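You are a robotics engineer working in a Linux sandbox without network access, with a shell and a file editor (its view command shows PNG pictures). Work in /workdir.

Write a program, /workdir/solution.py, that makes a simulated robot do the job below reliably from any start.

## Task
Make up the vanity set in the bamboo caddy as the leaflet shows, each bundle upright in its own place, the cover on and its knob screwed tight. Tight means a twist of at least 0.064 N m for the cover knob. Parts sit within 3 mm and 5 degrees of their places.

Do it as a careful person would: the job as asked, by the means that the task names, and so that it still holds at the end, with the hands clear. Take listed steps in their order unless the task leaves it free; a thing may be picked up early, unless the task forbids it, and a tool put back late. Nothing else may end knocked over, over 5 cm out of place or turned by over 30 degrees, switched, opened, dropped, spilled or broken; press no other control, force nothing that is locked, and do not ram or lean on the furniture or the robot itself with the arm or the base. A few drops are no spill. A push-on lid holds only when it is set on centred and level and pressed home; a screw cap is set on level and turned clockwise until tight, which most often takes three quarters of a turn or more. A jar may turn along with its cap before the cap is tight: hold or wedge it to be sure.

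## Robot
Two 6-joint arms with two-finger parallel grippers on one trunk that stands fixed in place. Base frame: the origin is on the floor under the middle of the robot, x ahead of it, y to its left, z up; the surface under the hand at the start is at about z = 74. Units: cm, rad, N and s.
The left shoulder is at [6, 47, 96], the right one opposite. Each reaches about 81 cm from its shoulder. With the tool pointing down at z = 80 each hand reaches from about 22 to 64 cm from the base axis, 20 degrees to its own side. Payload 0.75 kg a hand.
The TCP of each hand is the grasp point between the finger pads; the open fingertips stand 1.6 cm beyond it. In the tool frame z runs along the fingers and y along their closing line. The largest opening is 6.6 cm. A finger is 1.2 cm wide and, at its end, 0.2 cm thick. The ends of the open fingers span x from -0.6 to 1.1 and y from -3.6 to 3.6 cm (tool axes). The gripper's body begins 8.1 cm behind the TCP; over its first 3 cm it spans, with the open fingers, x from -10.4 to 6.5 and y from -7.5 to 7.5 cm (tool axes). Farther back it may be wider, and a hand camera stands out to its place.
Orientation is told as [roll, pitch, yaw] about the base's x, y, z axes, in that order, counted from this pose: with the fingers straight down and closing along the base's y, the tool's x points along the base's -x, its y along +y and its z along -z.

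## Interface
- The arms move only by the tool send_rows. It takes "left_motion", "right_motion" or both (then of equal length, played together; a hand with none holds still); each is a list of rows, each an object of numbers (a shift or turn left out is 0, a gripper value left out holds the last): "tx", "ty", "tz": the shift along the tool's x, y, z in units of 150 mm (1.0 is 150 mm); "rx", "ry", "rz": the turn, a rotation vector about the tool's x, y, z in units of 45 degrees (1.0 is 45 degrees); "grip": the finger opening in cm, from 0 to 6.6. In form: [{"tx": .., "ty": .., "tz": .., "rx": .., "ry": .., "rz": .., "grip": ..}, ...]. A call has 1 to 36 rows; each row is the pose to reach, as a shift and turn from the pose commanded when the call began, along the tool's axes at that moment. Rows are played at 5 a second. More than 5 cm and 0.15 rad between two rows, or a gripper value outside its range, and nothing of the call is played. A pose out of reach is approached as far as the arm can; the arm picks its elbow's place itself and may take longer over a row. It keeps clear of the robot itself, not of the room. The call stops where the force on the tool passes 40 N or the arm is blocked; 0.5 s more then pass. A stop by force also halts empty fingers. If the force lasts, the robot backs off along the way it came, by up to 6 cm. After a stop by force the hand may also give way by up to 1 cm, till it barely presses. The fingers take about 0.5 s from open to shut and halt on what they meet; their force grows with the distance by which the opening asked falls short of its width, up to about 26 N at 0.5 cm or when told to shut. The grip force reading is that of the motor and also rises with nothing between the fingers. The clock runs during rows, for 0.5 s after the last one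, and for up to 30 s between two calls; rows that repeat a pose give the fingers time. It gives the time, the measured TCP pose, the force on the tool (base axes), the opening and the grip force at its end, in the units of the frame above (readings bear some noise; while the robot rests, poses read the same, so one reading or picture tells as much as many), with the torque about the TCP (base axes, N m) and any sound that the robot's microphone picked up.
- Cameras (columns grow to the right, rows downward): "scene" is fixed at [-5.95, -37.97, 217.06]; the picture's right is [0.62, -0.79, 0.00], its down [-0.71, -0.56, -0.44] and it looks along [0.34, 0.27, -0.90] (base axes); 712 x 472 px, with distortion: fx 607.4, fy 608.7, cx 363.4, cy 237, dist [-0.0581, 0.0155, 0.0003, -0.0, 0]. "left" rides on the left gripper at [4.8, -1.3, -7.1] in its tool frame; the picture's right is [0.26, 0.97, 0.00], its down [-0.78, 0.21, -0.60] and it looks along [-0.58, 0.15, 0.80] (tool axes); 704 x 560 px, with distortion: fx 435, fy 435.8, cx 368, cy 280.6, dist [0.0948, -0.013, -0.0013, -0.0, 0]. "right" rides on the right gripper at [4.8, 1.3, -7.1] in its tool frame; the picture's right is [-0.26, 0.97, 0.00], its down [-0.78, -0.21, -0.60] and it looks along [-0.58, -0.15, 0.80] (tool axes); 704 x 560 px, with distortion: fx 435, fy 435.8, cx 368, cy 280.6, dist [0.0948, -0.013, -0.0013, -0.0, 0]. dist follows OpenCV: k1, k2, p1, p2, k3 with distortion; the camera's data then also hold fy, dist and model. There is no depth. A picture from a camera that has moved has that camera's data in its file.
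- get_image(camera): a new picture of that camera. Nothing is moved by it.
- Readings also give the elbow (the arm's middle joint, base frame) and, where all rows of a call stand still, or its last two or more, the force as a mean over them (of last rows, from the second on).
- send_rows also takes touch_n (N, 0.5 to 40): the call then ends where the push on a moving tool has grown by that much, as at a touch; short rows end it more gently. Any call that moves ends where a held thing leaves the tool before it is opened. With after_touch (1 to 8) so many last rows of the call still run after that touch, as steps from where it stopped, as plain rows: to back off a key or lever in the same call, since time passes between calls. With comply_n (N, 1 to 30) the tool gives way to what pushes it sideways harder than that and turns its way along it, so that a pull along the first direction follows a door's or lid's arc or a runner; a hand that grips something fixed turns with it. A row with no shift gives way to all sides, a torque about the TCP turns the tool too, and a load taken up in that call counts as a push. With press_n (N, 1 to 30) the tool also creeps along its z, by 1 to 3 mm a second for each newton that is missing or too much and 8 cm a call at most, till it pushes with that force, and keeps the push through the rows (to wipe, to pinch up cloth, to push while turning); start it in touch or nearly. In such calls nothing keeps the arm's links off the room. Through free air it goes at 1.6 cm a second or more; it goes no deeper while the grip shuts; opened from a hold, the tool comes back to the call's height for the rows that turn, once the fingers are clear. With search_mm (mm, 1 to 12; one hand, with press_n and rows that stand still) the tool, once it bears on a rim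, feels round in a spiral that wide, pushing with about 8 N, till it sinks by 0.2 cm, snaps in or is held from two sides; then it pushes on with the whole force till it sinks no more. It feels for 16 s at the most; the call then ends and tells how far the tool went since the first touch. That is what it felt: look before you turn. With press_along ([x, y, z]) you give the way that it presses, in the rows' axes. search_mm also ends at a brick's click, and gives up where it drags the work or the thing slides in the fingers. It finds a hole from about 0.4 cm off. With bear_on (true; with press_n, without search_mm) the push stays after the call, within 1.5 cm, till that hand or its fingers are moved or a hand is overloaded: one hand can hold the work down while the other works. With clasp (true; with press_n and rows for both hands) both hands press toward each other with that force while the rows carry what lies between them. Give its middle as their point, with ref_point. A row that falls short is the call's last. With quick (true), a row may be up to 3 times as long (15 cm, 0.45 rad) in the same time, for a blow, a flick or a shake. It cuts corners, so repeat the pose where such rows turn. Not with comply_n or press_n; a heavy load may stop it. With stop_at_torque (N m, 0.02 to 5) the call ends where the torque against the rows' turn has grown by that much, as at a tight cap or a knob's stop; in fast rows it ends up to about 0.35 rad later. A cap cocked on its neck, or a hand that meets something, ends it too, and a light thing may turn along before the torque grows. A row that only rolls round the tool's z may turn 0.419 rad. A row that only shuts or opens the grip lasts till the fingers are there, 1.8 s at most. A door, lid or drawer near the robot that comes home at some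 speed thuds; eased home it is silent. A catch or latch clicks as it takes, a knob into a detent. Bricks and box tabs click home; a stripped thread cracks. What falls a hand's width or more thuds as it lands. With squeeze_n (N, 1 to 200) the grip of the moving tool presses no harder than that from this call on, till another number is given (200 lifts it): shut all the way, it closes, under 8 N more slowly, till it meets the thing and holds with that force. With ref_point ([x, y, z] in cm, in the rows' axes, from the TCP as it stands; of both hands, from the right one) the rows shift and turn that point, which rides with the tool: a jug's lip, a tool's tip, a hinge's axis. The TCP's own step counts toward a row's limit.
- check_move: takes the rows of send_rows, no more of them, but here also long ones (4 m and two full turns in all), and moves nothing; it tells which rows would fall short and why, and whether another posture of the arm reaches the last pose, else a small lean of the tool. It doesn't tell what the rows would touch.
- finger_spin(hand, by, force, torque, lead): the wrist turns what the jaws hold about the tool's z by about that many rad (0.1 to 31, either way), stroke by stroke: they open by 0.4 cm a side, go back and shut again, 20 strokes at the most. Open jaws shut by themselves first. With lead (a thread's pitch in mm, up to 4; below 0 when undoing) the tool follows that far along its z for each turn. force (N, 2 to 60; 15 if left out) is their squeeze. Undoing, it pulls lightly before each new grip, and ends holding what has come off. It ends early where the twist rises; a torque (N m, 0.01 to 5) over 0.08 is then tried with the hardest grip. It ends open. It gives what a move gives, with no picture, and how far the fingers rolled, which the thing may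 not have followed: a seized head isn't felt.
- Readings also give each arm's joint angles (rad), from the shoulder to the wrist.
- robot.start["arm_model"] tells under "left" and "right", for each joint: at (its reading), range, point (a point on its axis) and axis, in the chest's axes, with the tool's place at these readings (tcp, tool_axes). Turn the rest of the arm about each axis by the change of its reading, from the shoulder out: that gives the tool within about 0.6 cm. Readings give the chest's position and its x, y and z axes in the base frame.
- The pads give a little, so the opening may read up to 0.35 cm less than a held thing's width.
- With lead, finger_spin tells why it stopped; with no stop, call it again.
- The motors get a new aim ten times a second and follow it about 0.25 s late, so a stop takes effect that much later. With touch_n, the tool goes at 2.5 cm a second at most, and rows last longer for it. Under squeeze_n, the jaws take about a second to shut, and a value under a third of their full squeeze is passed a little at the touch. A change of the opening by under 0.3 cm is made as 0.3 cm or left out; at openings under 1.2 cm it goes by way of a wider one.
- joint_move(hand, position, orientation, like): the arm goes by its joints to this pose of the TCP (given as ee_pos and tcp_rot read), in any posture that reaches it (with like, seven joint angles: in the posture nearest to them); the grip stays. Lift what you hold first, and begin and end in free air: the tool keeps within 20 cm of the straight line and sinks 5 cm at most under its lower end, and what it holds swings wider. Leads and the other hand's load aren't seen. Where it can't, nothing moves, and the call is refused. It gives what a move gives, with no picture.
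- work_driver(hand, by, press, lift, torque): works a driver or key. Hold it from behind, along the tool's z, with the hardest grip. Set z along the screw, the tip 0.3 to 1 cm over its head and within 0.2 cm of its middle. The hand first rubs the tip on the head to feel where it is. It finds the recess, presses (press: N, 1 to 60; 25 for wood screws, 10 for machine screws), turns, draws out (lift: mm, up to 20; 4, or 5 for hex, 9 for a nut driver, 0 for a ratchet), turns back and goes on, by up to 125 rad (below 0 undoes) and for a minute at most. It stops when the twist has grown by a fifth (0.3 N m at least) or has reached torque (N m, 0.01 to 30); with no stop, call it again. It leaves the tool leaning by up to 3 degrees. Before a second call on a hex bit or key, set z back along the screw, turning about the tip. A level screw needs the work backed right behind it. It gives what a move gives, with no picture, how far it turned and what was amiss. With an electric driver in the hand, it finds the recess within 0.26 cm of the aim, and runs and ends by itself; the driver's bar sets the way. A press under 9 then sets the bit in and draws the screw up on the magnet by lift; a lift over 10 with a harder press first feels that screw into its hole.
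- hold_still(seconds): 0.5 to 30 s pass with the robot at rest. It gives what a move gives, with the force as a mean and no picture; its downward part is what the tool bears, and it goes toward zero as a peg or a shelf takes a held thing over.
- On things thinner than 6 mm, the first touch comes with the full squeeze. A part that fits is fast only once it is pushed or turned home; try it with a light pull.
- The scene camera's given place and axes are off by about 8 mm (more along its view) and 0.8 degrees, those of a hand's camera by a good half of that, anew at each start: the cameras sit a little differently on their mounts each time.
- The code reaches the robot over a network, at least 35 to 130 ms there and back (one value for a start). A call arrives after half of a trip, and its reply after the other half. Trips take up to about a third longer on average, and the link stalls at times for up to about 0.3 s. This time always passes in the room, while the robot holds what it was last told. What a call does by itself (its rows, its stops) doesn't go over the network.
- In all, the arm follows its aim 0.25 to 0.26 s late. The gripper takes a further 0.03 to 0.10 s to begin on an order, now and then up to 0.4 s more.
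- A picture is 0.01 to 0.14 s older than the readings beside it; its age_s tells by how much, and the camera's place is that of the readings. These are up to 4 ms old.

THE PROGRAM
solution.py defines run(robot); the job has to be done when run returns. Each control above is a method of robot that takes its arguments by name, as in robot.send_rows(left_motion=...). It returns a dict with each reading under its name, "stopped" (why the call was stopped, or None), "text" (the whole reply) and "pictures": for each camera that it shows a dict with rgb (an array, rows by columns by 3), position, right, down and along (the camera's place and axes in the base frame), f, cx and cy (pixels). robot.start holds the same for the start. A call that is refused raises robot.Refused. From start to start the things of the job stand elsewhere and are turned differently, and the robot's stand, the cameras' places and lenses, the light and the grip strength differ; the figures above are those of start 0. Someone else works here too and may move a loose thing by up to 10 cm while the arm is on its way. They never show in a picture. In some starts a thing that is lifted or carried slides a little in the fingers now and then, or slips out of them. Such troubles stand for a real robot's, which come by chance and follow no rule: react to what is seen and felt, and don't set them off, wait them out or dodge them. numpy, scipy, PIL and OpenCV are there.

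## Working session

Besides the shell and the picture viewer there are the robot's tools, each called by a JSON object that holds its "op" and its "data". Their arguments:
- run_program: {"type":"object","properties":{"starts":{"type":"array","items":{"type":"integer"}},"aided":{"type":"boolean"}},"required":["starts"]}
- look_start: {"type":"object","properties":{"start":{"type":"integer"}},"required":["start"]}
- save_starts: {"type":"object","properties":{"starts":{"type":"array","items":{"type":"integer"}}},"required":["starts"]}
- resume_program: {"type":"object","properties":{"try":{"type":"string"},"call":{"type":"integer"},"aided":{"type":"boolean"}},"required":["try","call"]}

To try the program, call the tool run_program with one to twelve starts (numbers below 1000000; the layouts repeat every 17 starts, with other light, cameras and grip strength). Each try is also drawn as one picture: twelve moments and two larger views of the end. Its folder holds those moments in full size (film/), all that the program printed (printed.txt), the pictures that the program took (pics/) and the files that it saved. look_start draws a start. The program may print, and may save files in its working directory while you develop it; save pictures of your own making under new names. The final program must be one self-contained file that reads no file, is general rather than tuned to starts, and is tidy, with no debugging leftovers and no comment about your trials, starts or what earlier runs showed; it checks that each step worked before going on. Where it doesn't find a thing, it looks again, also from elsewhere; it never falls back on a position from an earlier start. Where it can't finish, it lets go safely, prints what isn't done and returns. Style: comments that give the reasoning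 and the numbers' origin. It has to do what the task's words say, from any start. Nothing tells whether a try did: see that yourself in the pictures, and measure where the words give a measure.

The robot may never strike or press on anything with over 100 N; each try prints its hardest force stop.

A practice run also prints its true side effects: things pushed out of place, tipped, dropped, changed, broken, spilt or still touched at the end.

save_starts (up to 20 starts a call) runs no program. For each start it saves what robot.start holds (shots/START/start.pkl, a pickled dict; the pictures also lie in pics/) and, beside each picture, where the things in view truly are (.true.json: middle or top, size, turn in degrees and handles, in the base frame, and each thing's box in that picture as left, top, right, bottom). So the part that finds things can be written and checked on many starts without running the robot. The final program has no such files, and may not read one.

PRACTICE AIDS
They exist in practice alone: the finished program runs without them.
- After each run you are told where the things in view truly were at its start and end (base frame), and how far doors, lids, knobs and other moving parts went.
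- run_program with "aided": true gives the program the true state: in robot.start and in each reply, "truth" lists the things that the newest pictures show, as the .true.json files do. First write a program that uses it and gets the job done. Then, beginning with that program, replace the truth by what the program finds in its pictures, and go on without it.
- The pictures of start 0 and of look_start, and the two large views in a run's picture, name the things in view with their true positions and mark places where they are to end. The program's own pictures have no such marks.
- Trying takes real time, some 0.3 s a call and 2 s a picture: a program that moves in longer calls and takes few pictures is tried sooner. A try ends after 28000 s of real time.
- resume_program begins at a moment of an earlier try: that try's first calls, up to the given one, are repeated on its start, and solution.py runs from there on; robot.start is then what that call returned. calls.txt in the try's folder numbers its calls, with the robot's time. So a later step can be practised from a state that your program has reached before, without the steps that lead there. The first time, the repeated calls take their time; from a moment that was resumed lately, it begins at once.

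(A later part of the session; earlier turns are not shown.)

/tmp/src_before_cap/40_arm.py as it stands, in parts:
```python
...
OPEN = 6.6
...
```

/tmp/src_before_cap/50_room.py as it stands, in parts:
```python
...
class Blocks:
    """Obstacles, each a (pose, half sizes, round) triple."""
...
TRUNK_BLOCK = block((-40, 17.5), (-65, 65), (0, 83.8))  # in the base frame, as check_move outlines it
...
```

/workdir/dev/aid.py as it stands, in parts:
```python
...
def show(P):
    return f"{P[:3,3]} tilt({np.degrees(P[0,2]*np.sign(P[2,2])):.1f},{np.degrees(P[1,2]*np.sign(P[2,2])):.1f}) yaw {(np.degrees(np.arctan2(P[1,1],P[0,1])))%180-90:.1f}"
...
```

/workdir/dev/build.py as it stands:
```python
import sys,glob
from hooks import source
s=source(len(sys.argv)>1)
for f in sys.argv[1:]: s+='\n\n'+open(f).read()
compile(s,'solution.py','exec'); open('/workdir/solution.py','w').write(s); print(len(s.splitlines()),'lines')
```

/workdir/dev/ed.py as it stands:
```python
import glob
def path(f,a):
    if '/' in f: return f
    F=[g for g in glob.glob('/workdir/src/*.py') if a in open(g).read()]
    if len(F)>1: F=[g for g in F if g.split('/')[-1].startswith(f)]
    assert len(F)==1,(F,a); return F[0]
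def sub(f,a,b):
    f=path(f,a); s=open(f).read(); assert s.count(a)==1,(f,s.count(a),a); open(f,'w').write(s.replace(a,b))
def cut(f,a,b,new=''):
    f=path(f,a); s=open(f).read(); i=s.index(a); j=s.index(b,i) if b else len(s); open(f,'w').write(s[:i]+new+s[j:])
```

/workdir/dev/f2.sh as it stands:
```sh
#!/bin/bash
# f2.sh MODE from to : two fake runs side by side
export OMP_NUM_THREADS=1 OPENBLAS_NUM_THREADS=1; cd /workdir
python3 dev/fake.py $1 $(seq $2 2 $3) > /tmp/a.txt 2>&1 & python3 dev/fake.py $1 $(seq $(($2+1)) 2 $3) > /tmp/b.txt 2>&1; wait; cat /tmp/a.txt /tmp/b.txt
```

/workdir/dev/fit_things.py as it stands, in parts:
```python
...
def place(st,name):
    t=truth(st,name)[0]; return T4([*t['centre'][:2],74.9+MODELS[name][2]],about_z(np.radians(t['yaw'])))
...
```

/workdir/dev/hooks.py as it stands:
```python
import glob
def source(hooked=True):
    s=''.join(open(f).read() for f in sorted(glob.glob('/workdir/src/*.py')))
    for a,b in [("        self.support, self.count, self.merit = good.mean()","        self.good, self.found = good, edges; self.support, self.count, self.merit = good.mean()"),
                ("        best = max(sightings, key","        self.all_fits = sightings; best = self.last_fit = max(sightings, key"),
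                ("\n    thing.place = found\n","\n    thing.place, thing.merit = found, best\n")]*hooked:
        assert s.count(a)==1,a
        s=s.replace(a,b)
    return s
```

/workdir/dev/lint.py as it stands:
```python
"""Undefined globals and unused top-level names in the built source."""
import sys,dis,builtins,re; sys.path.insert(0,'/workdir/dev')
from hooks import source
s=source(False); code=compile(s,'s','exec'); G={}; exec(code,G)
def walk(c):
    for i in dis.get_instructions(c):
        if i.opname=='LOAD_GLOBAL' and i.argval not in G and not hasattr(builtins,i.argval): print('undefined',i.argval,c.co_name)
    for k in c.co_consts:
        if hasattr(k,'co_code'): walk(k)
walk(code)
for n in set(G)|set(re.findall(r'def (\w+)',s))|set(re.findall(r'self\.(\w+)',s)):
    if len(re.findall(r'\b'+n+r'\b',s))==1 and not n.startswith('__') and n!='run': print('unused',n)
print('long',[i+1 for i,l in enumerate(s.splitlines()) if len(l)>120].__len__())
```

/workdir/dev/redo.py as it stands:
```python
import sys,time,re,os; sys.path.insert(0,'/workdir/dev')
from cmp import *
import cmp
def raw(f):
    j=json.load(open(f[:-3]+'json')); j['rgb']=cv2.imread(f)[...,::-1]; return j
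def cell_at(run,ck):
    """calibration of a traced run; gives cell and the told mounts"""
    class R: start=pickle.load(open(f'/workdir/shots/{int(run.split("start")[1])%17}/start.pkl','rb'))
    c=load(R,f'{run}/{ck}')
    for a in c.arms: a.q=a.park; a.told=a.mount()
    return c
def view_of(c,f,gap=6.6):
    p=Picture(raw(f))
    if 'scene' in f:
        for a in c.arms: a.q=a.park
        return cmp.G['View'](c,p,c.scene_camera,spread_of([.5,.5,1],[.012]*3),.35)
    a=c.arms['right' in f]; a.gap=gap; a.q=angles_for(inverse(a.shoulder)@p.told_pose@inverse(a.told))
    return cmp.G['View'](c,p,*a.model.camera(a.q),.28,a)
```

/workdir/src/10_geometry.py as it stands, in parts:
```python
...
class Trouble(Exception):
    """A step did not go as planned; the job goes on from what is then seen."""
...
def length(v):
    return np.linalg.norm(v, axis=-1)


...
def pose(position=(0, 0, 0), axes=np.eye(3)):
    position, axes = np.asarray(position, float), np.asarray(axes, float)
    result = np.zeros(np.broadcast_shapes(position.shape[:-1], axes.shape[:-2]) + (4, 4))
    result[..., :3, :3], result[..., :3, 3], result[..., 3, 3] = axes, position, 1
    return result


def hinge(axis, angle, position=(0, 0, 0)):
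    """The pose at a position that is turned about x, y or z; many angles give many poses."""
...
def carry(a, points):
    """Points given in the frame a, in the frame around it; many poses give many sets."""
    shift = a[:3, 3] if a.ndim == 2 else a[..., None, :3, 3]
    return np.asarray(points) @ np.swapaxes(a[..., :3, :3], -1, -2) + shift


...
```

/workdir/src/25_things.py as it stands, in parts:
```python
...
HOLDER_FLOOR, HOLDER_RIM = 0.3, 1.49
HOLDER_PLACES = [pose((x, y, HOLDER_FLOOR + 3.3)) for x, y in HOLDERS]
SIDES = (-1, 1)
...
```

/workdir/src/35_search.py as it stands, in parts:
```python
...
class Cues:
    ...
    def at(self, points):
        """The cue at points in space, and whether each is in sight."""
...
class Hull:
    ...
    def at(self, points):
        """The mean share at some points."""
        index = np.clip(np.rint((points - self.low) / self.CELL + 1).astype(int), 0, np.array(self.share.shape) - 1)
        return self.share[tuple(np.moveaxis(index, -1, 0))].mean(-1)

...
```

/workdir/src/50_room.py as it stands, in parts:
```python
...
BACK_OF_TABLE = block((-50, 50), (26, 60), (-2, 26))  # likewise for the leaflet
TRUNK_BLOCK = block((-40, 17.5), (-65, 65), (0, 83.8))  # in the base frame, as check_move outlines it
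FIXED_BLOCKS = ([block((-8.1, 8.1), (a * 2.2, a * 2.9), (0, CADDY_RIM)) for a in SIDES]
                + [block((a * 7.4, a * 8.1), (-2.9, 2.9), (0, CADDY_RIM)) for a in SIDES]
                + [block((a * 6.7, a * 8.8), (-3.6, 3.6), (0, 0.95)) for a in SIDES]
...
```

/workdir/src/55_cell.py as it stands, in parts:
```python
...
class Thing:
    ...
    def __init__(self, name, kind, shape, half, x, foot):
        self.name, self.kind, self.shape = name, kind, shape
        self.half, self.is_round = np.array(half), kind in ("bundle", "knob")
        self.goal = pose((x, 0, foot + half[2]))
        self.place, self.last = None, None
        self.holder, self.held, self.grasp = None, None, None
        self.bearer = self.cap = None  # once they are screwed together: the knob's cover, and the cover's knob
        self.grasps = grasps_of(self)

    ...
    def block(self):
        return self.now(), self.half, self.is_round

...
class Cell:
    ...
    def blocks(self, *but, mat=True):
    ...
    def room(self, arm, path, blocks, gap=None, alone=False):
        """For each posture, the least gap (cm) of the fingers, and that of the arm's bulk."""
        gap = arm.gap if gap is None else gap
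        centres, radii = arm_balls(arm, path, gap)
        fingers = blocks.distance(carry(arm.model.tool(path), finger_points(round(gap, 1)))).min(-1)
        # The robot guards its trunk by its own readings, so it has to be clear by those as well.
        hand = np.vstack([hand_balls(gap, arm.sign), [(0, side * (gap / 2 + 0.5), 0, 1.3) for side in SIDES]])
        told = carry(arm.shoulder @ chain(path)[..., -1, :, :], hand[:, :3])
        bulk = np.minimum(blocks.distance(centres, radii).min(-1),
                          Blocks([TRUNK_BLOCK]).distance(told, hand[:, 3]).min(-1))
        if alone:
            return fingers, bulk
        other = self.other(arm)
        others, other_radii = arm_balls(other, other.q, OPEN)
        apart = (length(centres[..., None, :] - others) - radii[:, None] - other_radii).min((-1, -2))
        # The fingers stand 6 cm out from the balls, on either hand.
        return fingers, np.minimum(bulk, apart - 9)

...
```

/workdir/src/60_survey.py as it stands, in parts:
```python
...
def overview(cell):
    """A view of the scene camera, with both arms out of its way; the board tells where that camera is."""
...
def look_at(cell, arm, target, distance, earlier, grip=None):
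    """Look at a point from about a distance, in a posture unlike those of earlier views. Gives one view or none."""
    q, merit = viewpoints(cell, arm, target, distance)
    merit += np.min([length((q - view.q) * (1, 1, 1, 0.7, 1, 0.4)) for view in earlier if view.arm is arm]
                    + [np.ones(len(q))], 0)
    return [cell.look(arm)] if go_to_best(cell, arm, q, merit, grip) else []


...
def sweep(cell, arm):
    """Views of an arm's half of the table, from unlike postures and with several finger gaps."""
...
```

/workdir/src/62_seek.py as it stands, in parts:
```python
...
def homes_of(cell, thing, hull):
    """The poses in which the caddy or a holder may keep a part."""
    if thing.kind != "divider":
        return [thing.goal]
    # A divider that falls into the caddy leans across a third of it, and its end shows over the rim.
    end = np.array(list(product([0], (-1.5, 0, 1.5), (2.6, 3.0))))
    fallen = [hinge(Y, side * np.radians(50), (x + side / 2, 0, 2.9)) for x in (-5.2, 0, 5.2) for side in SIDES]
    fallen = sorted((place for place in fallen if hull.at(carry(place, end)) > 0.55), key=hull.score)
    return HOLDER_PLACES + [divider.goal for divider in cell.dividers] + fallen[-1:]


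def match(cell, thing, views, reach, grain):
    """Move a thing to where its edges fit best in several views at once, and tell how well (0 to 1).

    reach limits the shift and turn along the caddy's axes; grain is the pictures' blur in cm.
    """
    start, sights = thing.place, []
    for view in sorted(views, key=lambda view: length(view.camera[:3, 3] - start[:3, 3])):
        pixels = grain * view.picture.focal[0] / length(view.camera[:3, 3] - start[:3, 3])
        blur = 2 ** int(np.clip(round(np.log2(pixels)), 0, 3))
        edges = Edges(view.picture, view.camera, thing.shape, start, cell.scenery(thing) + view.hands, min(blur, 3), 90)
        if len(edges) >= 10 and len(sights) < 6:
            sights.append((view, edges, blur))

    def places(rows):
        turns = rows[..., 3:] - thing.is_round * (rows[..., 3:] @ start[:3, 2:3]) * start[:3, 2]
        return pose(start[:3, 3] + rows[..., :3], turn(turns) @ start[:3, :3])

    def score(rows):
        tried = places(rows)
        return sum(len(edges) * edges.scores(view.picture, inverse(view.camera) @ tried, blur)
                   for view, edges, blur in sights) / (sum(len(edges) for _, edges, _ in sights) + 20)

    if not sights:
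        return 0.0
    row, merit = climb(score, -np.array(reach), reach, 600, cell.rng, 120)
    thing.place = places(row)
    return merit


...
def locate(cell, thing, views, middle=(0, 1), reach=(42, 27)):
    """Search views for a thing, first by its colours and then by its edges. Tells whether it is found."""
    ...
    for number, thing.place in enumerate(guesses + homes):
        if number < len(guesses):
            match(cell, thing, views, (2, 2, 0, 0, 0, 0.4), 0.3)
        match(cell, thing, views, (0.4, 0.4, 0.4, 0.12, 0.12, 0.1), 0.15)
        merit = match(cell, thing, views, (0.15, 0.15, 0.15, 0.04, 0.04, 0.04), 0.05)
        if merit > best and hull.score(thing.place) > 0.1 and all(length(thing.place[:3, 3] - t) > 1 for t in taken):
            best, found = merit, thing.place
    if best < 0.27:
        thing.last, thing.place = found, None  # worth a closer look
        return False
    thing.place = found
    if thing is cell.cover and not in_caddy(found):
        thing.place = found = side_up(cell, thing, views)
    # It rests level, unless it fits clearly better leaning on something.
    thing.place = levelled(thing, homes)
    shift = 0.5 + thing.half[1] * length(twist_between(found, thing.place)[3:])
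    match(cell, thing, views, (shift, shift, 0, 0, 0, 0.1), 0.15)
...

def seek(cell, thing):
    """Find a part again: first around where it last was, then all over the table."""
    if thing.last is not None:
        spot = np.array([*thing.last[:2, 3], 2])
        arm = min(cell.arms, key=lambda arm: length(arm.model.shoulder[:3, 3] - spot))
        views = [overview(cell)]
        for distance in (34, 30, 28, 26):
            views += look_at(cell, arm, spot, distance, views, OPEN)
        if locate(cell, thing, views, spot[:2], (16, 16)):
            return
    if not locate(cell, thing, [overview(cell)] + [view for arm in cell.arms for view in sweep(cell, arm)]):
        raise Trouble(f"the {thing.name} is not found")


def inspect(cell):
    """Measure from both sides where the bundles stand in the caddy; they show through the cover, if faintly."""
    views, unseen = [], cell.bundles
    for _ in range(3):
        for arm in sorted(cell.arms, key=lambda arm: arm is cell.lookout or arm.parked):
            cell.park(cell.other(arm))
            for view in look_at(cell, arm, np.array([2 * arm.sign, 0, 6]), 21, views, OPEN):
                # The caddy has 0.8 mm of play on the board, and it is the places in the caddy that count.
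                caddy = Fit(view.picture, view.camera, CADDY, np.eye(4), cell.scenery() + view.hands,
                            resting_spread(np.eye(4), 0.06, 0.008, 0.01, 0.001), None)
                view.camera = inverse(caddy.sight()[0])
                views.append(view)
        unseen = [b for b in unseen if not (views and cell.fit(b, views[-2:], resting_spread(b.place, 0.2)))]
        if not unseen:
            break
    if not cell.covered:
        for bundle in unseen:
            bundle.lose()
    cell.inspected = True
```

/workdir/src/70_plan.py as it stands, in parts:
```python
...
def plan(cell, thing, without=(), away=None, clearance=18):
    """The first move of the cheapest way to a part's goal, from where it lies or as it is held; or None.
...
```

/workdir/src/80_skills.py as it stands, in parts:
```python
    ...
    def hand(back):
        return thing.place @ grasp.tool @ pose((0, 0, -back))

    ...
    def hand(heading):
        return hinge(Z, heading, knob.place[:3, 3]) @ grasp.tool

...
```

View /tmp/s.png

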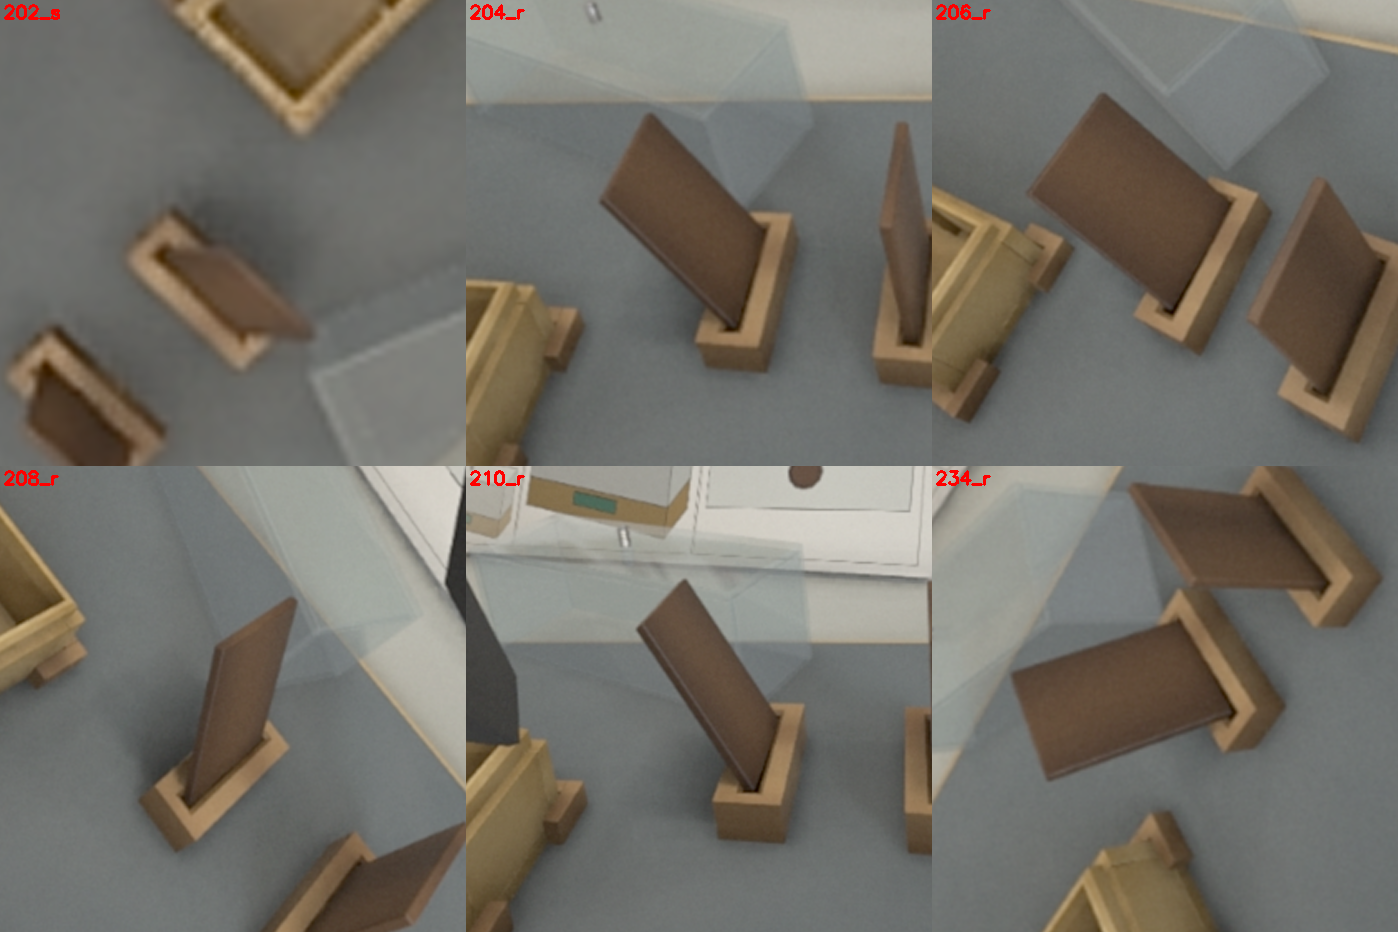

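```bash
cd /workdir && export OMP_NUM_THREADS=1 OPENBLAS_NUM_THREADS=1 && python3 - <<'E'
import sys; sys.path.insert(0,'dev')
from ed import *
cut('62','    # A divider that falls into the caddy leans','def match(','''    # A divider may also lean across a third of the caddy, or be cocked in a holder's mouth. Then its end shows.
    leaning = [hinge(Y, side * np.radians(50), (x + side / 2, 0, 2.9)) for x in (-5.2, 0, 5.2) for side in SIDES]
    leaning += [hinge(Y, angle, (*holder, HOLDER_RIM)) @ pose((0, 0, 2.9))
                for holder in HOLDERS for angle in (-0.6, -0.4, 0.4, 0.6)]
    end = np.array(list(product([0], (-1.5, 0, 1.5), (2.6, 3.0))))
    leaning = sorted((place for place in leaning if hull.at(carry(place, end)) > 0.55), key=hull.score)
    return HOLDER_PLACES + [divider.goal for divider in cell.dividers] + leaning[-1:]


''')
cut('62','def seek(','def inspect(','''def seek(cell, thing):
    """Find a part again: around where it last was, all over the table, and then around the likeliest spot."""
    def look_around(place):
        spot = np.array([*place[:2, 3], 2])
        arm = min(cell.arms, key=lambda arm: length(arm.model.shoulder[:3, 3] - spot))
        views = [overview(cell)]
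        for distance in (34, 30, 28, 26):
            views += look_at(cell, arm, spot, distance, views, OPEN)
        return locate(cell, thing, views, spot[:2], (16, 16))

    if not (thing.last is not None and look_around(thing.last)
            or locate(cell, thing, [overview(cell)] + [view for arm in cell.arms for view in sweep(cell, arm)])
            or thing.hint is not None and look_around(thing.hint)):
        raise Trouble(f"the {thing.name} is not found")


''')
sub('62','thing.last, thing.place = found, None  # worth','thing.hint, thing.place = found, None  # worth')
sub('55','self.place, self.last = None, None','self.place, self.last, self.hint = None, None, None')
sub('50','''TRUNK_BLOCK = block((-40, 17.5), (-65, 65), (0, 83.8))  # in the base frame, as check_move outlines it
''','''TRUNK_BLOCK = block((-40, 17.5), (-65, 65), (0, 83.8))  # in the base frame, as check_move outlines it
BODY = Blocks([TRUNK_BLOCK] + [(pose((6, 47 * a, 92)), np.array([8, 8, 10]), True) for a in SIDES])  # with shoulders
''')
sub('55','''        bulk = np.minimum(blocks.distance(centres, radii).min(-1),
                          Blocks([TRUNK_BLOCK]).distance(told, hand[:, 3]).min(-1))''','''        bulk = np.minimum(blocks.distance(centres, radii).min(-1), BODY.distance(told, hand[:, 3]).min(-1))''')
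sub('55','guards its trunk by','guards its body by')
E
cat > dev/t17.py <<'E'
from redo import *
c=cell_at('054_start170061','at120')
c.dividers[0].place=HOLDER_PLACES[1]; t=c.dividers[1]; t.place=None
for ns in ((202,210),(247,255),(213,245)):
  V=[]
  for f in sorted(glob.glob('/workdir/runs/053_start170061/pics/*.png')):
    if ns[0]<=int(os.path.basename(f)[:3])<=ns[1]:
        for a in c.arms: a.q=a.park
        V.append(view_of(c,f))
  print([int(v.on_board) for v in V])
  for s in range(2):
    c.rng=np.random.default_rng(s); t.place=None
    r=locate(c,t,V); print(s,r and (show(t.place),round(t.merit,2)))
for a in c.arms: a.q=a.park
m=plan(c,t); print(m and (m.arm.side,m.cost,m.final))
E
cd dev; python3 t17.py
```

```text
[1, 1, 1, 1, 1]
0 ('[13.53  5.26  4.03] tilt(-27.6,4.8) yaw -1.2', np.float64(0.58))
1 ('[13.54  5.26  4.02] tilt(-27.7,4.6) yaw -1.1', np.float64(0.59))
[1, 1, 1, 1, 1]
0 ('[13.57  5.23  4.1 ] tilt(-27.9,4.7) yaw -0.4', np.float64(0.59))
1 ('[13.55  5.24  4.08] tilt(-27.3,4.7) yaw -0.1', np.float64(0.59))
[1, 1, 1, 1, 1, 1, 1, 1, 1, 1, 1, 1, 1, 1, 1]
0 ('[13.53  5.27  4.04] tilt(-27.4,4.3) yaw -1.9', np.float64(0.53))
1 ('[13.55  5.27  4.02] tilt(-27.3,4.5) yaw -2.3', np.float64(0.52))
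('right', np.float64(3.444412939322236), True)
```

```bash
cd /workdir && python3 dev/lint.py; time dev/f2.sh 0 0 16 | cut -c1-260
```

```text
long 0
0 r0,0,-0.2/30 | OK  [729s 14s]
2 l0,0,3.6/50 glide4.2 l0,0,-0.2/38 | OK  [780s 10s]
4 r0,0,3.6/35 glide3.0 r0,0,-0.2/30 | OK  [716s 8s]
6 l0,0,3.6/20 glide3.0 l0,0,-0.2/20 | OK  [756s 15s]
8 r0,0,-0.9/19 l0,0,-0.2/10 | OK  [803s 10s]
10 r0,0,-0.2/30 | OK  [738s 7s]
12 r0,0,3.6/50 glide4.2 r0,0,-0.2/30 | OK  [816s 11s]
14 l0,0,-0.9/10 l0,0,-0.2/0 | OK  [768s 18s]
16 r0,0,3.6/35 glide3.0 l0,0,-0.2/30 | OK  [752s 29s]
1 r0,0,3.6/50 glide4.2 l0,0,-0.2/30 | OK  [771s 9s]
3 l0,0,-0.2/38 | OK  [665s 5s]
5 l0,0,-0.2/30 | OK  [668s 5s]
7 r0,0,-0.2/38 | OK  [654s 5s]
9 r0,0,3.6/35 glide4.2 r0,0,-0.2/20 | OK  [812s 15s]
11 l0,0,-0.2/10 | OK  [666s 5s]
13 r0,0,-0.2/30 | OK  [670s 5s]
15 l0,0,-0.2/20 | OK  [670s 5s]
real	2m3.117s
user	2m58.031s
sys	0m0.233s
```

```bash
cd /workdir && sed '1s/SCREW=True/SCREW=False/' dev/trace.py > /tmp/trace.py && python3 dev/build.py dev/aid.py /tmp/trace.py; df -h /workdir | tail -1
```

```text
2645 lines
/dev/vda        252G   22G   61G  26% /
```

{"op": "run_program", "data": {"starts": [170054,170060,170061,76,170063,170064,170065,170066,170067,170068,170069,170070], "aided": true}}

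```text
start 170054: the program ran to its end; ended at 578 s after 335 calls; force stops 0; side effects: none; picture: runs/058_start170054/film.png
truly, at the start (base frame, cm): divider middle [49.2, -13.7, 78.5], turned -87.0 degrees; divider middle [49.6, -19.7, 78.5], turned -87.0 degrees; pink swab bundle middle [30.6, 12.2, 78.6], turned 175.0 degrees; blue banded pad stack middle [57.4, 17.7, 78.3], turned 51.0 degrees; black swab bundle middle [46.4, 17.7, 78.6], turned -122.0 degrees; clear cover middle [53.9, 1.6, 78.3], turned -87.0 degrees; cover knob middle [31.9, -15.0, 76.2], turned 95.0 degrees; bamboo caddy middle [43.4, 1.0, 76.9], turned -87.0 degrees; vanity set kitting board middle [44.4, 1.0, 75.2], turned -87.0 degrees; vanity set leaflet middle [76.2, 1.3, 87.3], turned -75.0 degrees
truly, at the end (base frame, cm): divider middle [43.4, 3.5, 78.8], turned -87.0 degrees; divider middle [43.6, -1.5, 78.8], turned -87.0 degrees; pink swab bundle middle [43.2, 6.0, 79.2], turned 67.0 degrees; blue banded pad stack middle [43.6, 1.1, 78.9], turned 26.0 degrees; black swab bundle middle [43.7, -3.9, 79.2], turned 130.0 degrees; clear cover middle [43.5, 1.0, 81.5], turned -87.0 degrees; cover knob middle [43.5, 1.0, 85.8], turned -11.0 degrees; bamboo caddy middle [43.5, 1.0, 76.9], turned -87.0 degrees; vanity set kitting board middle [44.4, 1.1, 75.2], turned -87.0 degrees; vanity set leaflet middle [76.2, 1.3, 87.3], turned -75.0 degrees
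ABORT
['pin -0,-0/67', 'blu -1,1/26', 'bla -1,-1/130']
calls 335 robot 578s real 1354s cpu 75 {'send_rows': 963, 'get_image': 145}

start 170060: the program ran to its end; ended at 796 s after 447 calls; force stops 0; side effects: none; picture: runs/058_start170060/film.png
truly, at the start (base frame, cm): divider middle [55.9, -20.7, 78.5], turned -91.0 degrees; divider middle [55.8, -26.7, 78.5], turned -91.0 degrees; pink swab bundle middle [42.0, 1.2, 78.6], turned -118.0 degrees; blue banded pad stack middle [62.8, 12.1, 78.3], turned -87.0 degrees; black swab bundle middle [54.2, 20.5, 78.6], turned -91.0 degrees; clear cover middle [61.0, -9.5, 78.3], turned 99.0 degrees; cover knob middle [45.5, -17.3, 76.2], turned 13.0 degrees; bamboo caddy middle [51.2, -5.6, 76.9], turned -91.0 degrees; vanity set kitting board middle [52.2, -5.7, 75.2], turned -91.0 degrees
truly, at the end (base frame, cm): divider middle [51.2, -3.1, 78.8], turned -91.0 degrees; divider middle [51.2, -8.1, 78.8], turned -91.0 degrees; pink swab bundle middle [51.4, -0.5, 79.2], turned -172.0 degrees; blue banded pad stack middle [51.1, -5.7, 78.9], turned -79.0 degrees; black swab bundle middle [51.2, -10.7, 79.2], turned -119.0 degrees; clear cover middle [51.2, -5.7, 81.5], turned 89.0 degrees; cover knob middle [51.2, -5.7, 85.8], turned -33.0 degrees; bamboo caddy middle [51.2, -5.6, 76.9], turned -91.0 degrees; vanity set kitting board middle [52.2, -5.7, 75.2], turned -91.0 degrees; vanity set leaflet middle [87.7, -7.1, 87.3], turned -99.0 degrees
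the pad stack is not where it was
ABORT
['pin -1,1/-172', 'blu 1,-1/-79', 'bla 1,1/-119']
calls 447 robot 796s real 1747s cpu 102 {'send_rows': 1278, 'get_image': 192}

start 170061: the program ran to its end; ended at 720 s after 397 calls; force stops 0; side effects: none; picture: runs/058_start170061/film.png
truly, at the start (base frame, cm): divider middle [52.7, -23.9, 78.5], turned -95.0 degrees; divider middle [52.1, -29.9, 78.5], turned -95.0 degrees; pink swab bundle middle [47.6, 26.3, 75.8], turned 179.0 degrees; blue banded pad stack middle [59.7, 12.8, 78.3], turned -26.0 degrees; black swab bundle middle [42.9, 9.8, 78.6], turned -157.0 degrees; clear cover middle [62.8, -16.8, 78.3], turned -117.0 degrees; cover knob middle [35.7, -19.2, 76.2], turned -93.0 degrees; bamboo caddy middle [49.0, -8.5, 76.9], turned -95.0 degrees; vanity set kitting board middle [50.0, -8.6, 75.2], turned -95.0 degrees
truly, at the end (base frame, cm): divider middle [49.4, -6.1, 78.8], turned -95.0 degrees; divider middle [48.8, -11.0, 78.8], turned -95.0 degrees; pink swab bundle middle [49.6, -3.5, 79.2], turned 29.0 degrees; blue banded pad stack middle [49.0, -8.5, 78.9], turned 57.0 degrees; black swab bundle middle [48.6, -13.6, 79.2], turned -106.0 degrees; clear cover middle [49.1, -8.5, 81.5], turned -95.0 degrees; cover knob middle [49.1, -8.5, 85.8], turned 0.0 degrees; bamboo caddy middle [49.1, -8.5, 76.9], turned -95.0 degrees; vanity set kitting board middle [50.0, -8.6, 75.2], turned -95.0 degrees; vanity set leaflet middle [86.3, -14.4, 87.3], turned -106.0 degrees
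ABORT
['pin -0,1/29', 'blu 0,-1/57', 'bla 1,-1/-106']
calls 397 robot 719s real 1604s cpu 88 {'send_rows': 1177, 'get_image': 175}

start 76: the program ran to its end; ended at 716 s after 389 calls; force stops 0; side effects: none; picture: runs/058_start76/film.png
truly, at the start (base frame, cm): divider middle [52.2, -3.2, 78.5], turned -84.0 degrees; divider middle [52.8, -9.1, 78.5], turned -84.0 degrees; pink swab bundle middle [24.5, 19.5, 75.8], turned -86.0 degrees; blue banded pad stack middle [53.3, 45.7, 75.9], turned -172.0 degrees; black swab bundle middle [37.2, 6.6, 78.6], turned 40.0 degrees; clear cover middle [60.4, -15.2, 78.1], turned 180.0 degrees; cover knob middle [46.9, -6.4, 76.2], turned -137.0 degrees; bamboo caddy middle [45.7, 11.2, 76.9], turned -84.0 degrees; vanity set kitting board middle [46.7, 11.3, 75.2], turned -84.0 degrees; vanity set leaflet middle [79.2, 22.9, 87.3], turned -74.0 degrees
truly, at the end (base frame, cm): divider middle [45.3, 13.7, 78.8], turned -84.0 degrees; divider middle [45.9, 8.8, 78.8], turned -84.0 degrees; pink swab bundle middle [45.1, 16.3, 79.2], turned 130.0 degrees; blue banded pad stack middle [45.6, 11.2, 78.9], turned -15.0 degrees; black swab bundle middle [46.2, 6.2, 79.2], turned -101.0 degrees; clear cover middle [45.5, 11.3, 81.5], turned -84.0 degrees; cover knob middle [45.5, 11.3, 85.8], turned -88.0 degrees; bamboo caddy middle [45.6, 11.2, 76.9], turned -84.0 degrees; vanity set kitting board middle [46.6, 11.3, 75.2], turned -84.0 degrees; vanity set leaflet middle [79.2, 22.9, 87.3], turned -74.0 degrees
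the right divider catches
the right divider catches
ABORT
['pin -1,0/130', 'blu 0,0/-15', 'bla 0,1/-101']
calls 389 robot 715s real 1596s cpu 83 {'send_rows': 1219, 'get_image': 156}

start 170063: the program ran to its end; ended at 842 s after 473 calls; force stops 0; side effects: none; picture: runs/058_start170063/film.png
truly, at the start (base frame, cm): divider middle [59.2, -20.5, 78.5], turned -87.0 degrees; divider middle [59.5, -26.5, 78.5], turned -87.0 degrees; pink swab bundle middle [32.5, 4.1, 75.8], turned 90.0 degrees; blue banded pad stack middle [71.9, 14.2, 77.4], turned 82.0 degrees; black swab bundle middle [45.8, -7.6, 78.6], turned -136.0 degrees; clear cover middle [65.5, -5.9, 78.3], turned -114.0 degrees; cover knob middle [40.9, 10.9, 76.2], turned 64.0 degrees; bamboo caddy middle [53.5, -5.8, 76.9], turned -87.0 degrees; vanity set kitting board middle [54.5, -5.7, 75.2], turned -87.0 degrees
truly, at the end (base frame, cm): divider middle [53.4, -3.2, 78.8], turned -87.0 degrees; divider middle [53.6, -8.3, 78.8], turned -87.0 degrees; pink swab bundle middle [53.4, -0.7, 79.2], turned -131.0 degrees; blue banded pad stack middle [53.5, -5.9, 78.9], turned 34.0 degrees; black swab bundle middle [53.7, -10.7, 79.2], turned -149.0 degrees; clear cover middle [53.5, -5.8, 81.5], turned -87.0 degrees; cover knob middle [53.5, -5.8, 85.8], turned 65.0 degrees; bamboo caddy middle [53.5, -5.8, 76.9], turned -87.0 degrees; vanity set kitting board middle [54.5, -5.7, 75.2], turned -87.0 degrees; vanity set leaflet middle [87.1, -11.6, 87.3], turned -89.0 degrees
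the right divider catches
ABORT
['pin -1,2/-131', 'blu 1,-0/34', 'bla -1,-1/-149']
calls 473 robot 841s real 1840s cpu 96 {'send_rows': 1368, 'get_image': 203}

start 170064: the program ran to its end; ended at 587 s after 317 calls; force stops 0; side effects: none; picture: runs/058_start170064/film.png
truly, at the start (base frame, cm): divider middle [46.1, -7.8, 78.5], turned -93.0 degrees; divider middle [45.8, -13.8, 78.5], turned -93.0 degrees; pink swab bundle middle [43.5, 25.8, 78.6], turned 172.0 degrees; blue banded pad stack middle [53.6, 19.9, 78.3], turned 100.0 degrees; black swab bundle middle [29.7, 21.5, 78.6], turned -13.0 degrees; clear cover middle [56.8, -9.7, 78.3], turned 62.0 degrees; cover knob middle [34.1, 10.9, 76.2], turned 180.0 degrees; bamboo caddy middle [41.8, 7.4, 76.9], turned -93.0 degrees; vanity set kitting board middle [42.8, 7.3, 75.2], turned -93.0 degrees
truly, at the end (base frame, cm): divider middle [41.8, 9.8, 78.8], turned -92.0 degrees; divider middle [41.6, 4.9, 78.8], turned -92.0 degrees; pink swab bundle middle [41.9, 12.4, 79.2], turned 44.0 degrees; blue banded pad stack middle [41.7, 7.4, 78.9], turned 164.0 degrees; black swab bundle middle [41.5, 2.3, 79.2], turned -155.0 degrees; clear cover middle [41.8, 7.3, 81.5], turned 87.0 degrees; cover knob middle [41.8, 7.3, 85.8], turned 59.0 degrees; bamboo caddy middle [41.7, 7.4, 76.9], turned -92.0 degrees; vanity set kitting board middle [42.7, 7.3, 75.2], turned -93.0 degrees; vanity set leaflet middle [77.1, 7.8, 87.3], turned -97.0 degrees
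ABORT
['pin -0,-1/44', 'blu 0,0/164', 'bla 1,1/-155']
calls 317 robot 587s real 1364s cpu 75 {'send_rows': 982, 'get_image': 141}

start 170065: the program ran to its end; ended at 805 s after 433 calls; force stops 0; side effects: none; picture: runs/058_start170065/film.png
truly, at the start (base frame, cm): divider middle [44.7, -6.6, 78.5], turned -87.0 degrees; divider middle [45.0, -12.6, 78.5], turned -87.0 degrees; pink swab bundle middle [39.6, 29.0, 78.6], turned -53.0 degrees; blue banded pad stack middle [61.0, 9.1, 75.8], turned -83.0 degrees; black swab bundle middle [29.7, 24.4, 78.6], turned 107.0 degrees; clear cover middle [49.4, 8.7, 78.3], turned -87.0 degrees; cover knob middle [38.2, -8.1, 76.2], turned -106.0 degrees; bamboo caddy middle [38.9, 8.1, 76.9], turned -87.0 degrees; vanity set kitting board middle [39.9, 8.2, 75.2], turned -87.0 degrees; vanity set leaflet middle [75.4, 7.2, 87.3], turned -89.0 degrees
truly, at the end (base frame, cm): divider middle [38.8, 10.6, 78.8], turned -87.0 degrees; divider middle [39.0, 5.6, 78.8], turned -87.0 degrees; pink swab bundle middle [38.6, 13.2, 79.2], turned -46.0 degrees; blue banded pad stack middle [38.8, 8.2, 78.9], turned -143.0 degrees; black swab bundle middle [39.1, 3.2, 79.2], turned -34.0 degrees; clear cover middle [38.9, 8.1, 81.5], turned 93.0 degrees; cover knob middle [38.9, 8.1, 85.8], turned 167.0 degrees; bamboo caddy middle [38.9, 8.1, 76.9], turned -87.0 degrees; vanity set kitting board middle [39.9, 8.2, 75.2], turned -87.0 degrees; vanity set leaflet middle [75.4, 7.2, 87.3], turned -89.0 degrees
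ABORT
['pin -1,-0/-46', 'blu -1,-1/-143', 'bla -1,-1/-34']
calls 433 robot 805s real 1759s cpu 104 {'send_rows': 1297, 'get_image': 197}

start 170066: the program ran to its end; ended at 610 s after 358 calls; force stops 0; side effects: none; picture: runs/058_start170066/film.png
truly, at the start (base frame, cm): divider middle [44.9, -10.2, 78.5], turned -95.0 degrees; divider middle [44.4, -16.1, 78.5], turned -95.0 degrees; pink swab bundle middle [39.2, 27.9, 78.6], turned 125.0 degrees; blue banded pad stack middle [57.5, 18.0, 78.3], turned 56.0 degrees; black swab bundle middle [28.0, -2.2, 78.6], turned 149.0 degrees; clear cover middle [51.8, 4.2, 78.3], turned -95.0 degrees; cover knob middle [38.6, -11.1, 76.2], turned 171.0 degrees; bamboo caddy middle [41.4, 5.2, 76.9], turned -95.0 degrees; vanity set kitting board middle [42.4, 5.1, 75.2], turned -95.0 degrees
truly, at the end (base frame, cm): divider middle [41.6, 7.6, 78.8], turned -95.0 degrees; divider middle [41.2, 2.6, 78.8], turned -95.0 degrees; pink swab bundle middle [41.9, 10.3, 79.2], turned 157.0 degrees; blue banded pad stack middle [41.4, 5.2, 78.9], turned -14.0 degrees; black swab bundle middle [40.9, 0.2, 79.2], turned 36.0 degrees; clear cover middle [41.4, 5.1, 81.5], turned -95.0 degrees; cover knob middle [41.4, 5.1, 85.8], turned 98.0 degrees; bamboo caddy middle [41.4, 5.2, 76.9], turned -95.0 degrees; vanity set kitting board middle [42.4, 5.1, 75.2], turned -95.0 degrees; vanity set leaflet middle [76.3, -6.2, 87.3], turned -112.0 degrees
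the left divider catches
ABORT
['pin -1,1/157', 'blu 0,0/-14', 'bla 0,-1/36']
calls 358 robot 610s real 1470s cpu 78 {'send_rows': 1083, 'get_image': 139}

start 170067: the program ran to its end; ended at 727 s after 389 calls; force stops 0; side effects: none; picture: runs/058_start170067/film.png
truly, at the start (base frame, cm): divider middle [47.7, -15.9, 78.5], turned -88.0 degrees; divider middle [47.9, -21.9, 78.5], turned -88.0 degrees; pink swab bundle middle [45.4, 13.4, 78.6], turned 73.0 degrees; blue banded pad stack middle [55.4, 13.3, 78.3], turned -99.0 degrees; black swab bundle middle [31.8, 15.0, 78.6], turned -109.0 degrees; clear cover middle [58.0, -5.9, 78.3], turned -82.0 degrees; cover knob middle [23.8, -17.0, 75.3], turned 61.0 degrees; bamboo caddy middle [42.2, -1.1, 76.9], turned -88.0 degrees; vanity set kitting board middle [43.2, -1.0, 75.2], turned -88.0 degrees
truly, at the end (base frame, cm): divider middle [42.1, 1.5, 78.8], turned -88.0 degrees; divider middle [42.3, -3.6, 78.8], turned -88.0 degrees; pink swab bundle middle [42.1, 3.9, 79.2], turned -29.0 degrees; blue banded pad stack middle [42.3, -1.0, 78.9], turned -131.0 degrees; black swab bundle middle [42.4, -6.0, 79.2], turned -81.0 degrees; clear cover middle [42.2, -1.1, 81.5], turned -88.0 degrees; cover knob middle [42.2, -1.1, 85.8], turned 59.0 degrees; bamboo caddy middle [42.2, -1.1, 76.9], turned -88.0 degrees; vanity set kitting board middle [43.2, -1.0, 75.2], turned -88.0 degrees; vanity set leaflet middle [77.6, 10.8, 87.3], turned -77.0 degrees
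the cover is not seen in the hand
ABORT
['pin -0,1/-29', 'blu -1,1/-131', 'bla -1,0/-81']
calls 389 robot 727s real 1598s cpu 110 {'send_rows': 1147, 'get_image': 172}

start 170068: the program ran to its end; ended at 885 s after 472 calls; force stops 0; side effects: none; picture: runs/058_start170068/film.png
truly, at the start (base frame, cm): divider middle [47.9, -21.4, 78.5], turned -95.0 degrees; divider middle [47.4, -27.4, 78.5], turned -95.0 degrees; pink swab bundle middle [46.9, 18.6, 78.6], turned 121.0 degrees; blue banded pad stack middle [62.0, -24.7, 76.3], turned 83.0 degrees; black swab bundle middle [35.3, -15.1, 78.6], turned -142.0 degrees; clear cover middle [58.0, -9.7, 78.3], turned 70.0 degrees; cover knob middle [41.5, 9.9, 76.2], turned -27.0 degrees; bamboo caddy middle [44.3, -6.1, 76.9], turned -95.0 degrees; vanity set kitting board middle [45.3, -6.1, 75.2], turned -95.0 degrees
truly, at the end (base frame, cm): divider middle [44.4, -3.6, 78.8], turned -95.0 degrees; divider middle [44.0, -8.5, 78.8], turned 85.0 degrees; pink swab bundle middle [44.7, -1.1, 79.2], turned 129.0 degrees; blue banded pad stack middle [44.3, -6.0, 78.9], turned 162.0 degrees; black swab bundle middle [43.8, -11.0, 79.2], turned 97.0 degrees; clear cover middle [44.2, -5.9, 81.5], turned 85.0 degrees; cover knob middle [44.2, -5.9, 85.8], turned 38.0 degrees; bamboo caddy middle [44.2, -6.0, 76.9], turned -95.0 degrees; vanity set kitting board middle [45.3, -6.1, 75.2], turned -95.0 degrees; vanity set leaflet middle [78.8, -6.4, 87.3], turned -101.0 degrees
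stopped in row 9 (left hand): the held thing left the tool; the commanded pose is now the measured one
ABORT
['pin 1,1/129', 'blu -0,1/162', 'bla 0,0/97']
calls 472 robot 885s real 1952s cpu 122 {'send_rows': 1423, 'get_image': 227}

start 170069: the program ran to its end; ended at 673 s after 362 calls; force stops 0; side effects: none; picture: runs/058_start170069/film.png
truly, at the start (base frame, cm): divider middle [54.2, -13.2, 78.5], turned -96.0 degrees; divider middle [53.5, -19.1, 78.5], turned -96.0 degrees; pink swab bundle middle [44.3, 18.2, 78.6], turned 120.0 degrees; blue banded pad stack middle [74.1, 18.7, 75.8], turned 85.0 degrees; black swab bundle middle [37.9, 10.5, 78.6], turned -63.0 degrees; clear cover middle [65.0, -7.1, 78.3], turned 89.0 degrees; cover knob middle [39.9, -15.6, 76.2], turned 145.0 degrees; bamboo caddy middle [50.9, 2.3, 76.9], turned -96.0 degrees; vanity set kitting board middle [51.9, 2.2, 75.2], turned -96.0 degrees
truly, at the end (base frame, cm): divider middle [51.1, 4.7, 78.8], turned -96.0 degrees; divider middle [50.6, -0.2, 78.8], turned -96.0 degrees; pink swab bundle middle [51.3, 7.2, 79.2], turned 35.0 degrees; blue banded pad stack middle [50.8, 2.4, 78.9], turned 163.0 degrees; black swab bundle middle [50.3, -2.6, 79.2], turned -54.0 degrees; clear cover middle [50.8, 2.3, 81.5], turned 84.0 degrees; cover knob middle [50.8, 2.3, 85.8], turned -114.0 degrees; bamboo caddy middle [50.8, 2.3, 76.9], turned -96.0 degrees; vanity set kitting board middle [51.9, 2.2, 75.2], turned -96.0 degrees; vanity set leaflet middle [85.4, -8.9, 87.3], turned -100.0 degrees
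ABORT
['pin 1,-0/35', 'blu -1,-0/163', 'bla -1,0/-54']
calls 362 robot 672s real 1538s cpu 84 {'send_rows': 1111, 'get_image': 158}

start 170070: the program ran to its end; ended at 641 s after 341 calls; force stops 0; side effects: none; picture: runs/058_start170070/film.png
truly, at the start (base frame, cm): divider middle [58.0, -19.6, 78.5], turned -84.0 degrees; divider middle [58.6, -25.6, 78.5], turned -84.0 degrees; pink swab bundle middle [38.8, 0.9, 78.6], turned -151.0 degrees; blue banded pad stack middle [58.5, 13.4, 78.3], turned 99.0 degrees; black swab bundle middle [41.1, 12.7, 78.6], turned -176.0 degrees; clear cover middle [62.1, -0.2, 78.3], turned 76.0 degrees; cover knob middle [41.3, -13.0, 76.2], turned -64.0 degrees; bamboo caddy middle [51.5, -5.2, 76.9], turned -84.0 degrees; vanity set kitting board middle [52.5, -5.1, 75.2], turned -84.0 degrees
truly, at the end (base frame, cm): divider middle [51.2, -2.7, 78.8], turned -84.0 degrees; divider middle [51.8, -7.7, 78.8], turned -84.0 degrees; pink swab bundle middle [51.1, -0.2, 79.2], turned 151.0 degrees; blue banded pad stack middle [51.5, -5.1, 78.9], turned 100.0 degrees; black swab bundle middle [51.9, -10.1, 79.2], turned -156.0 degrees; clear cover middle [51.6, -5.2, 81.5], turned -84.0 degrees; cover knob middle [51.6, -5.2, 85.8], turned 22.0 degrees; bamboo caddy middle [51.5, -5.2, 76.9], turned -84.0 degrees; vanity set kitting board middle [52.5, -5.1, 75.2], turned -84.0 degrees; vanity set leaflet middle [87.7, 1.3, 87.3], turned -81.0 degrees
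ABORT
['pin -0,1/151', 'blu -1,0/100', 'bla -1,-1/-156']
calls 341 robot 640s real 1455s cpu 78 {'send_rows': 1066, 'get_image': 154}
```

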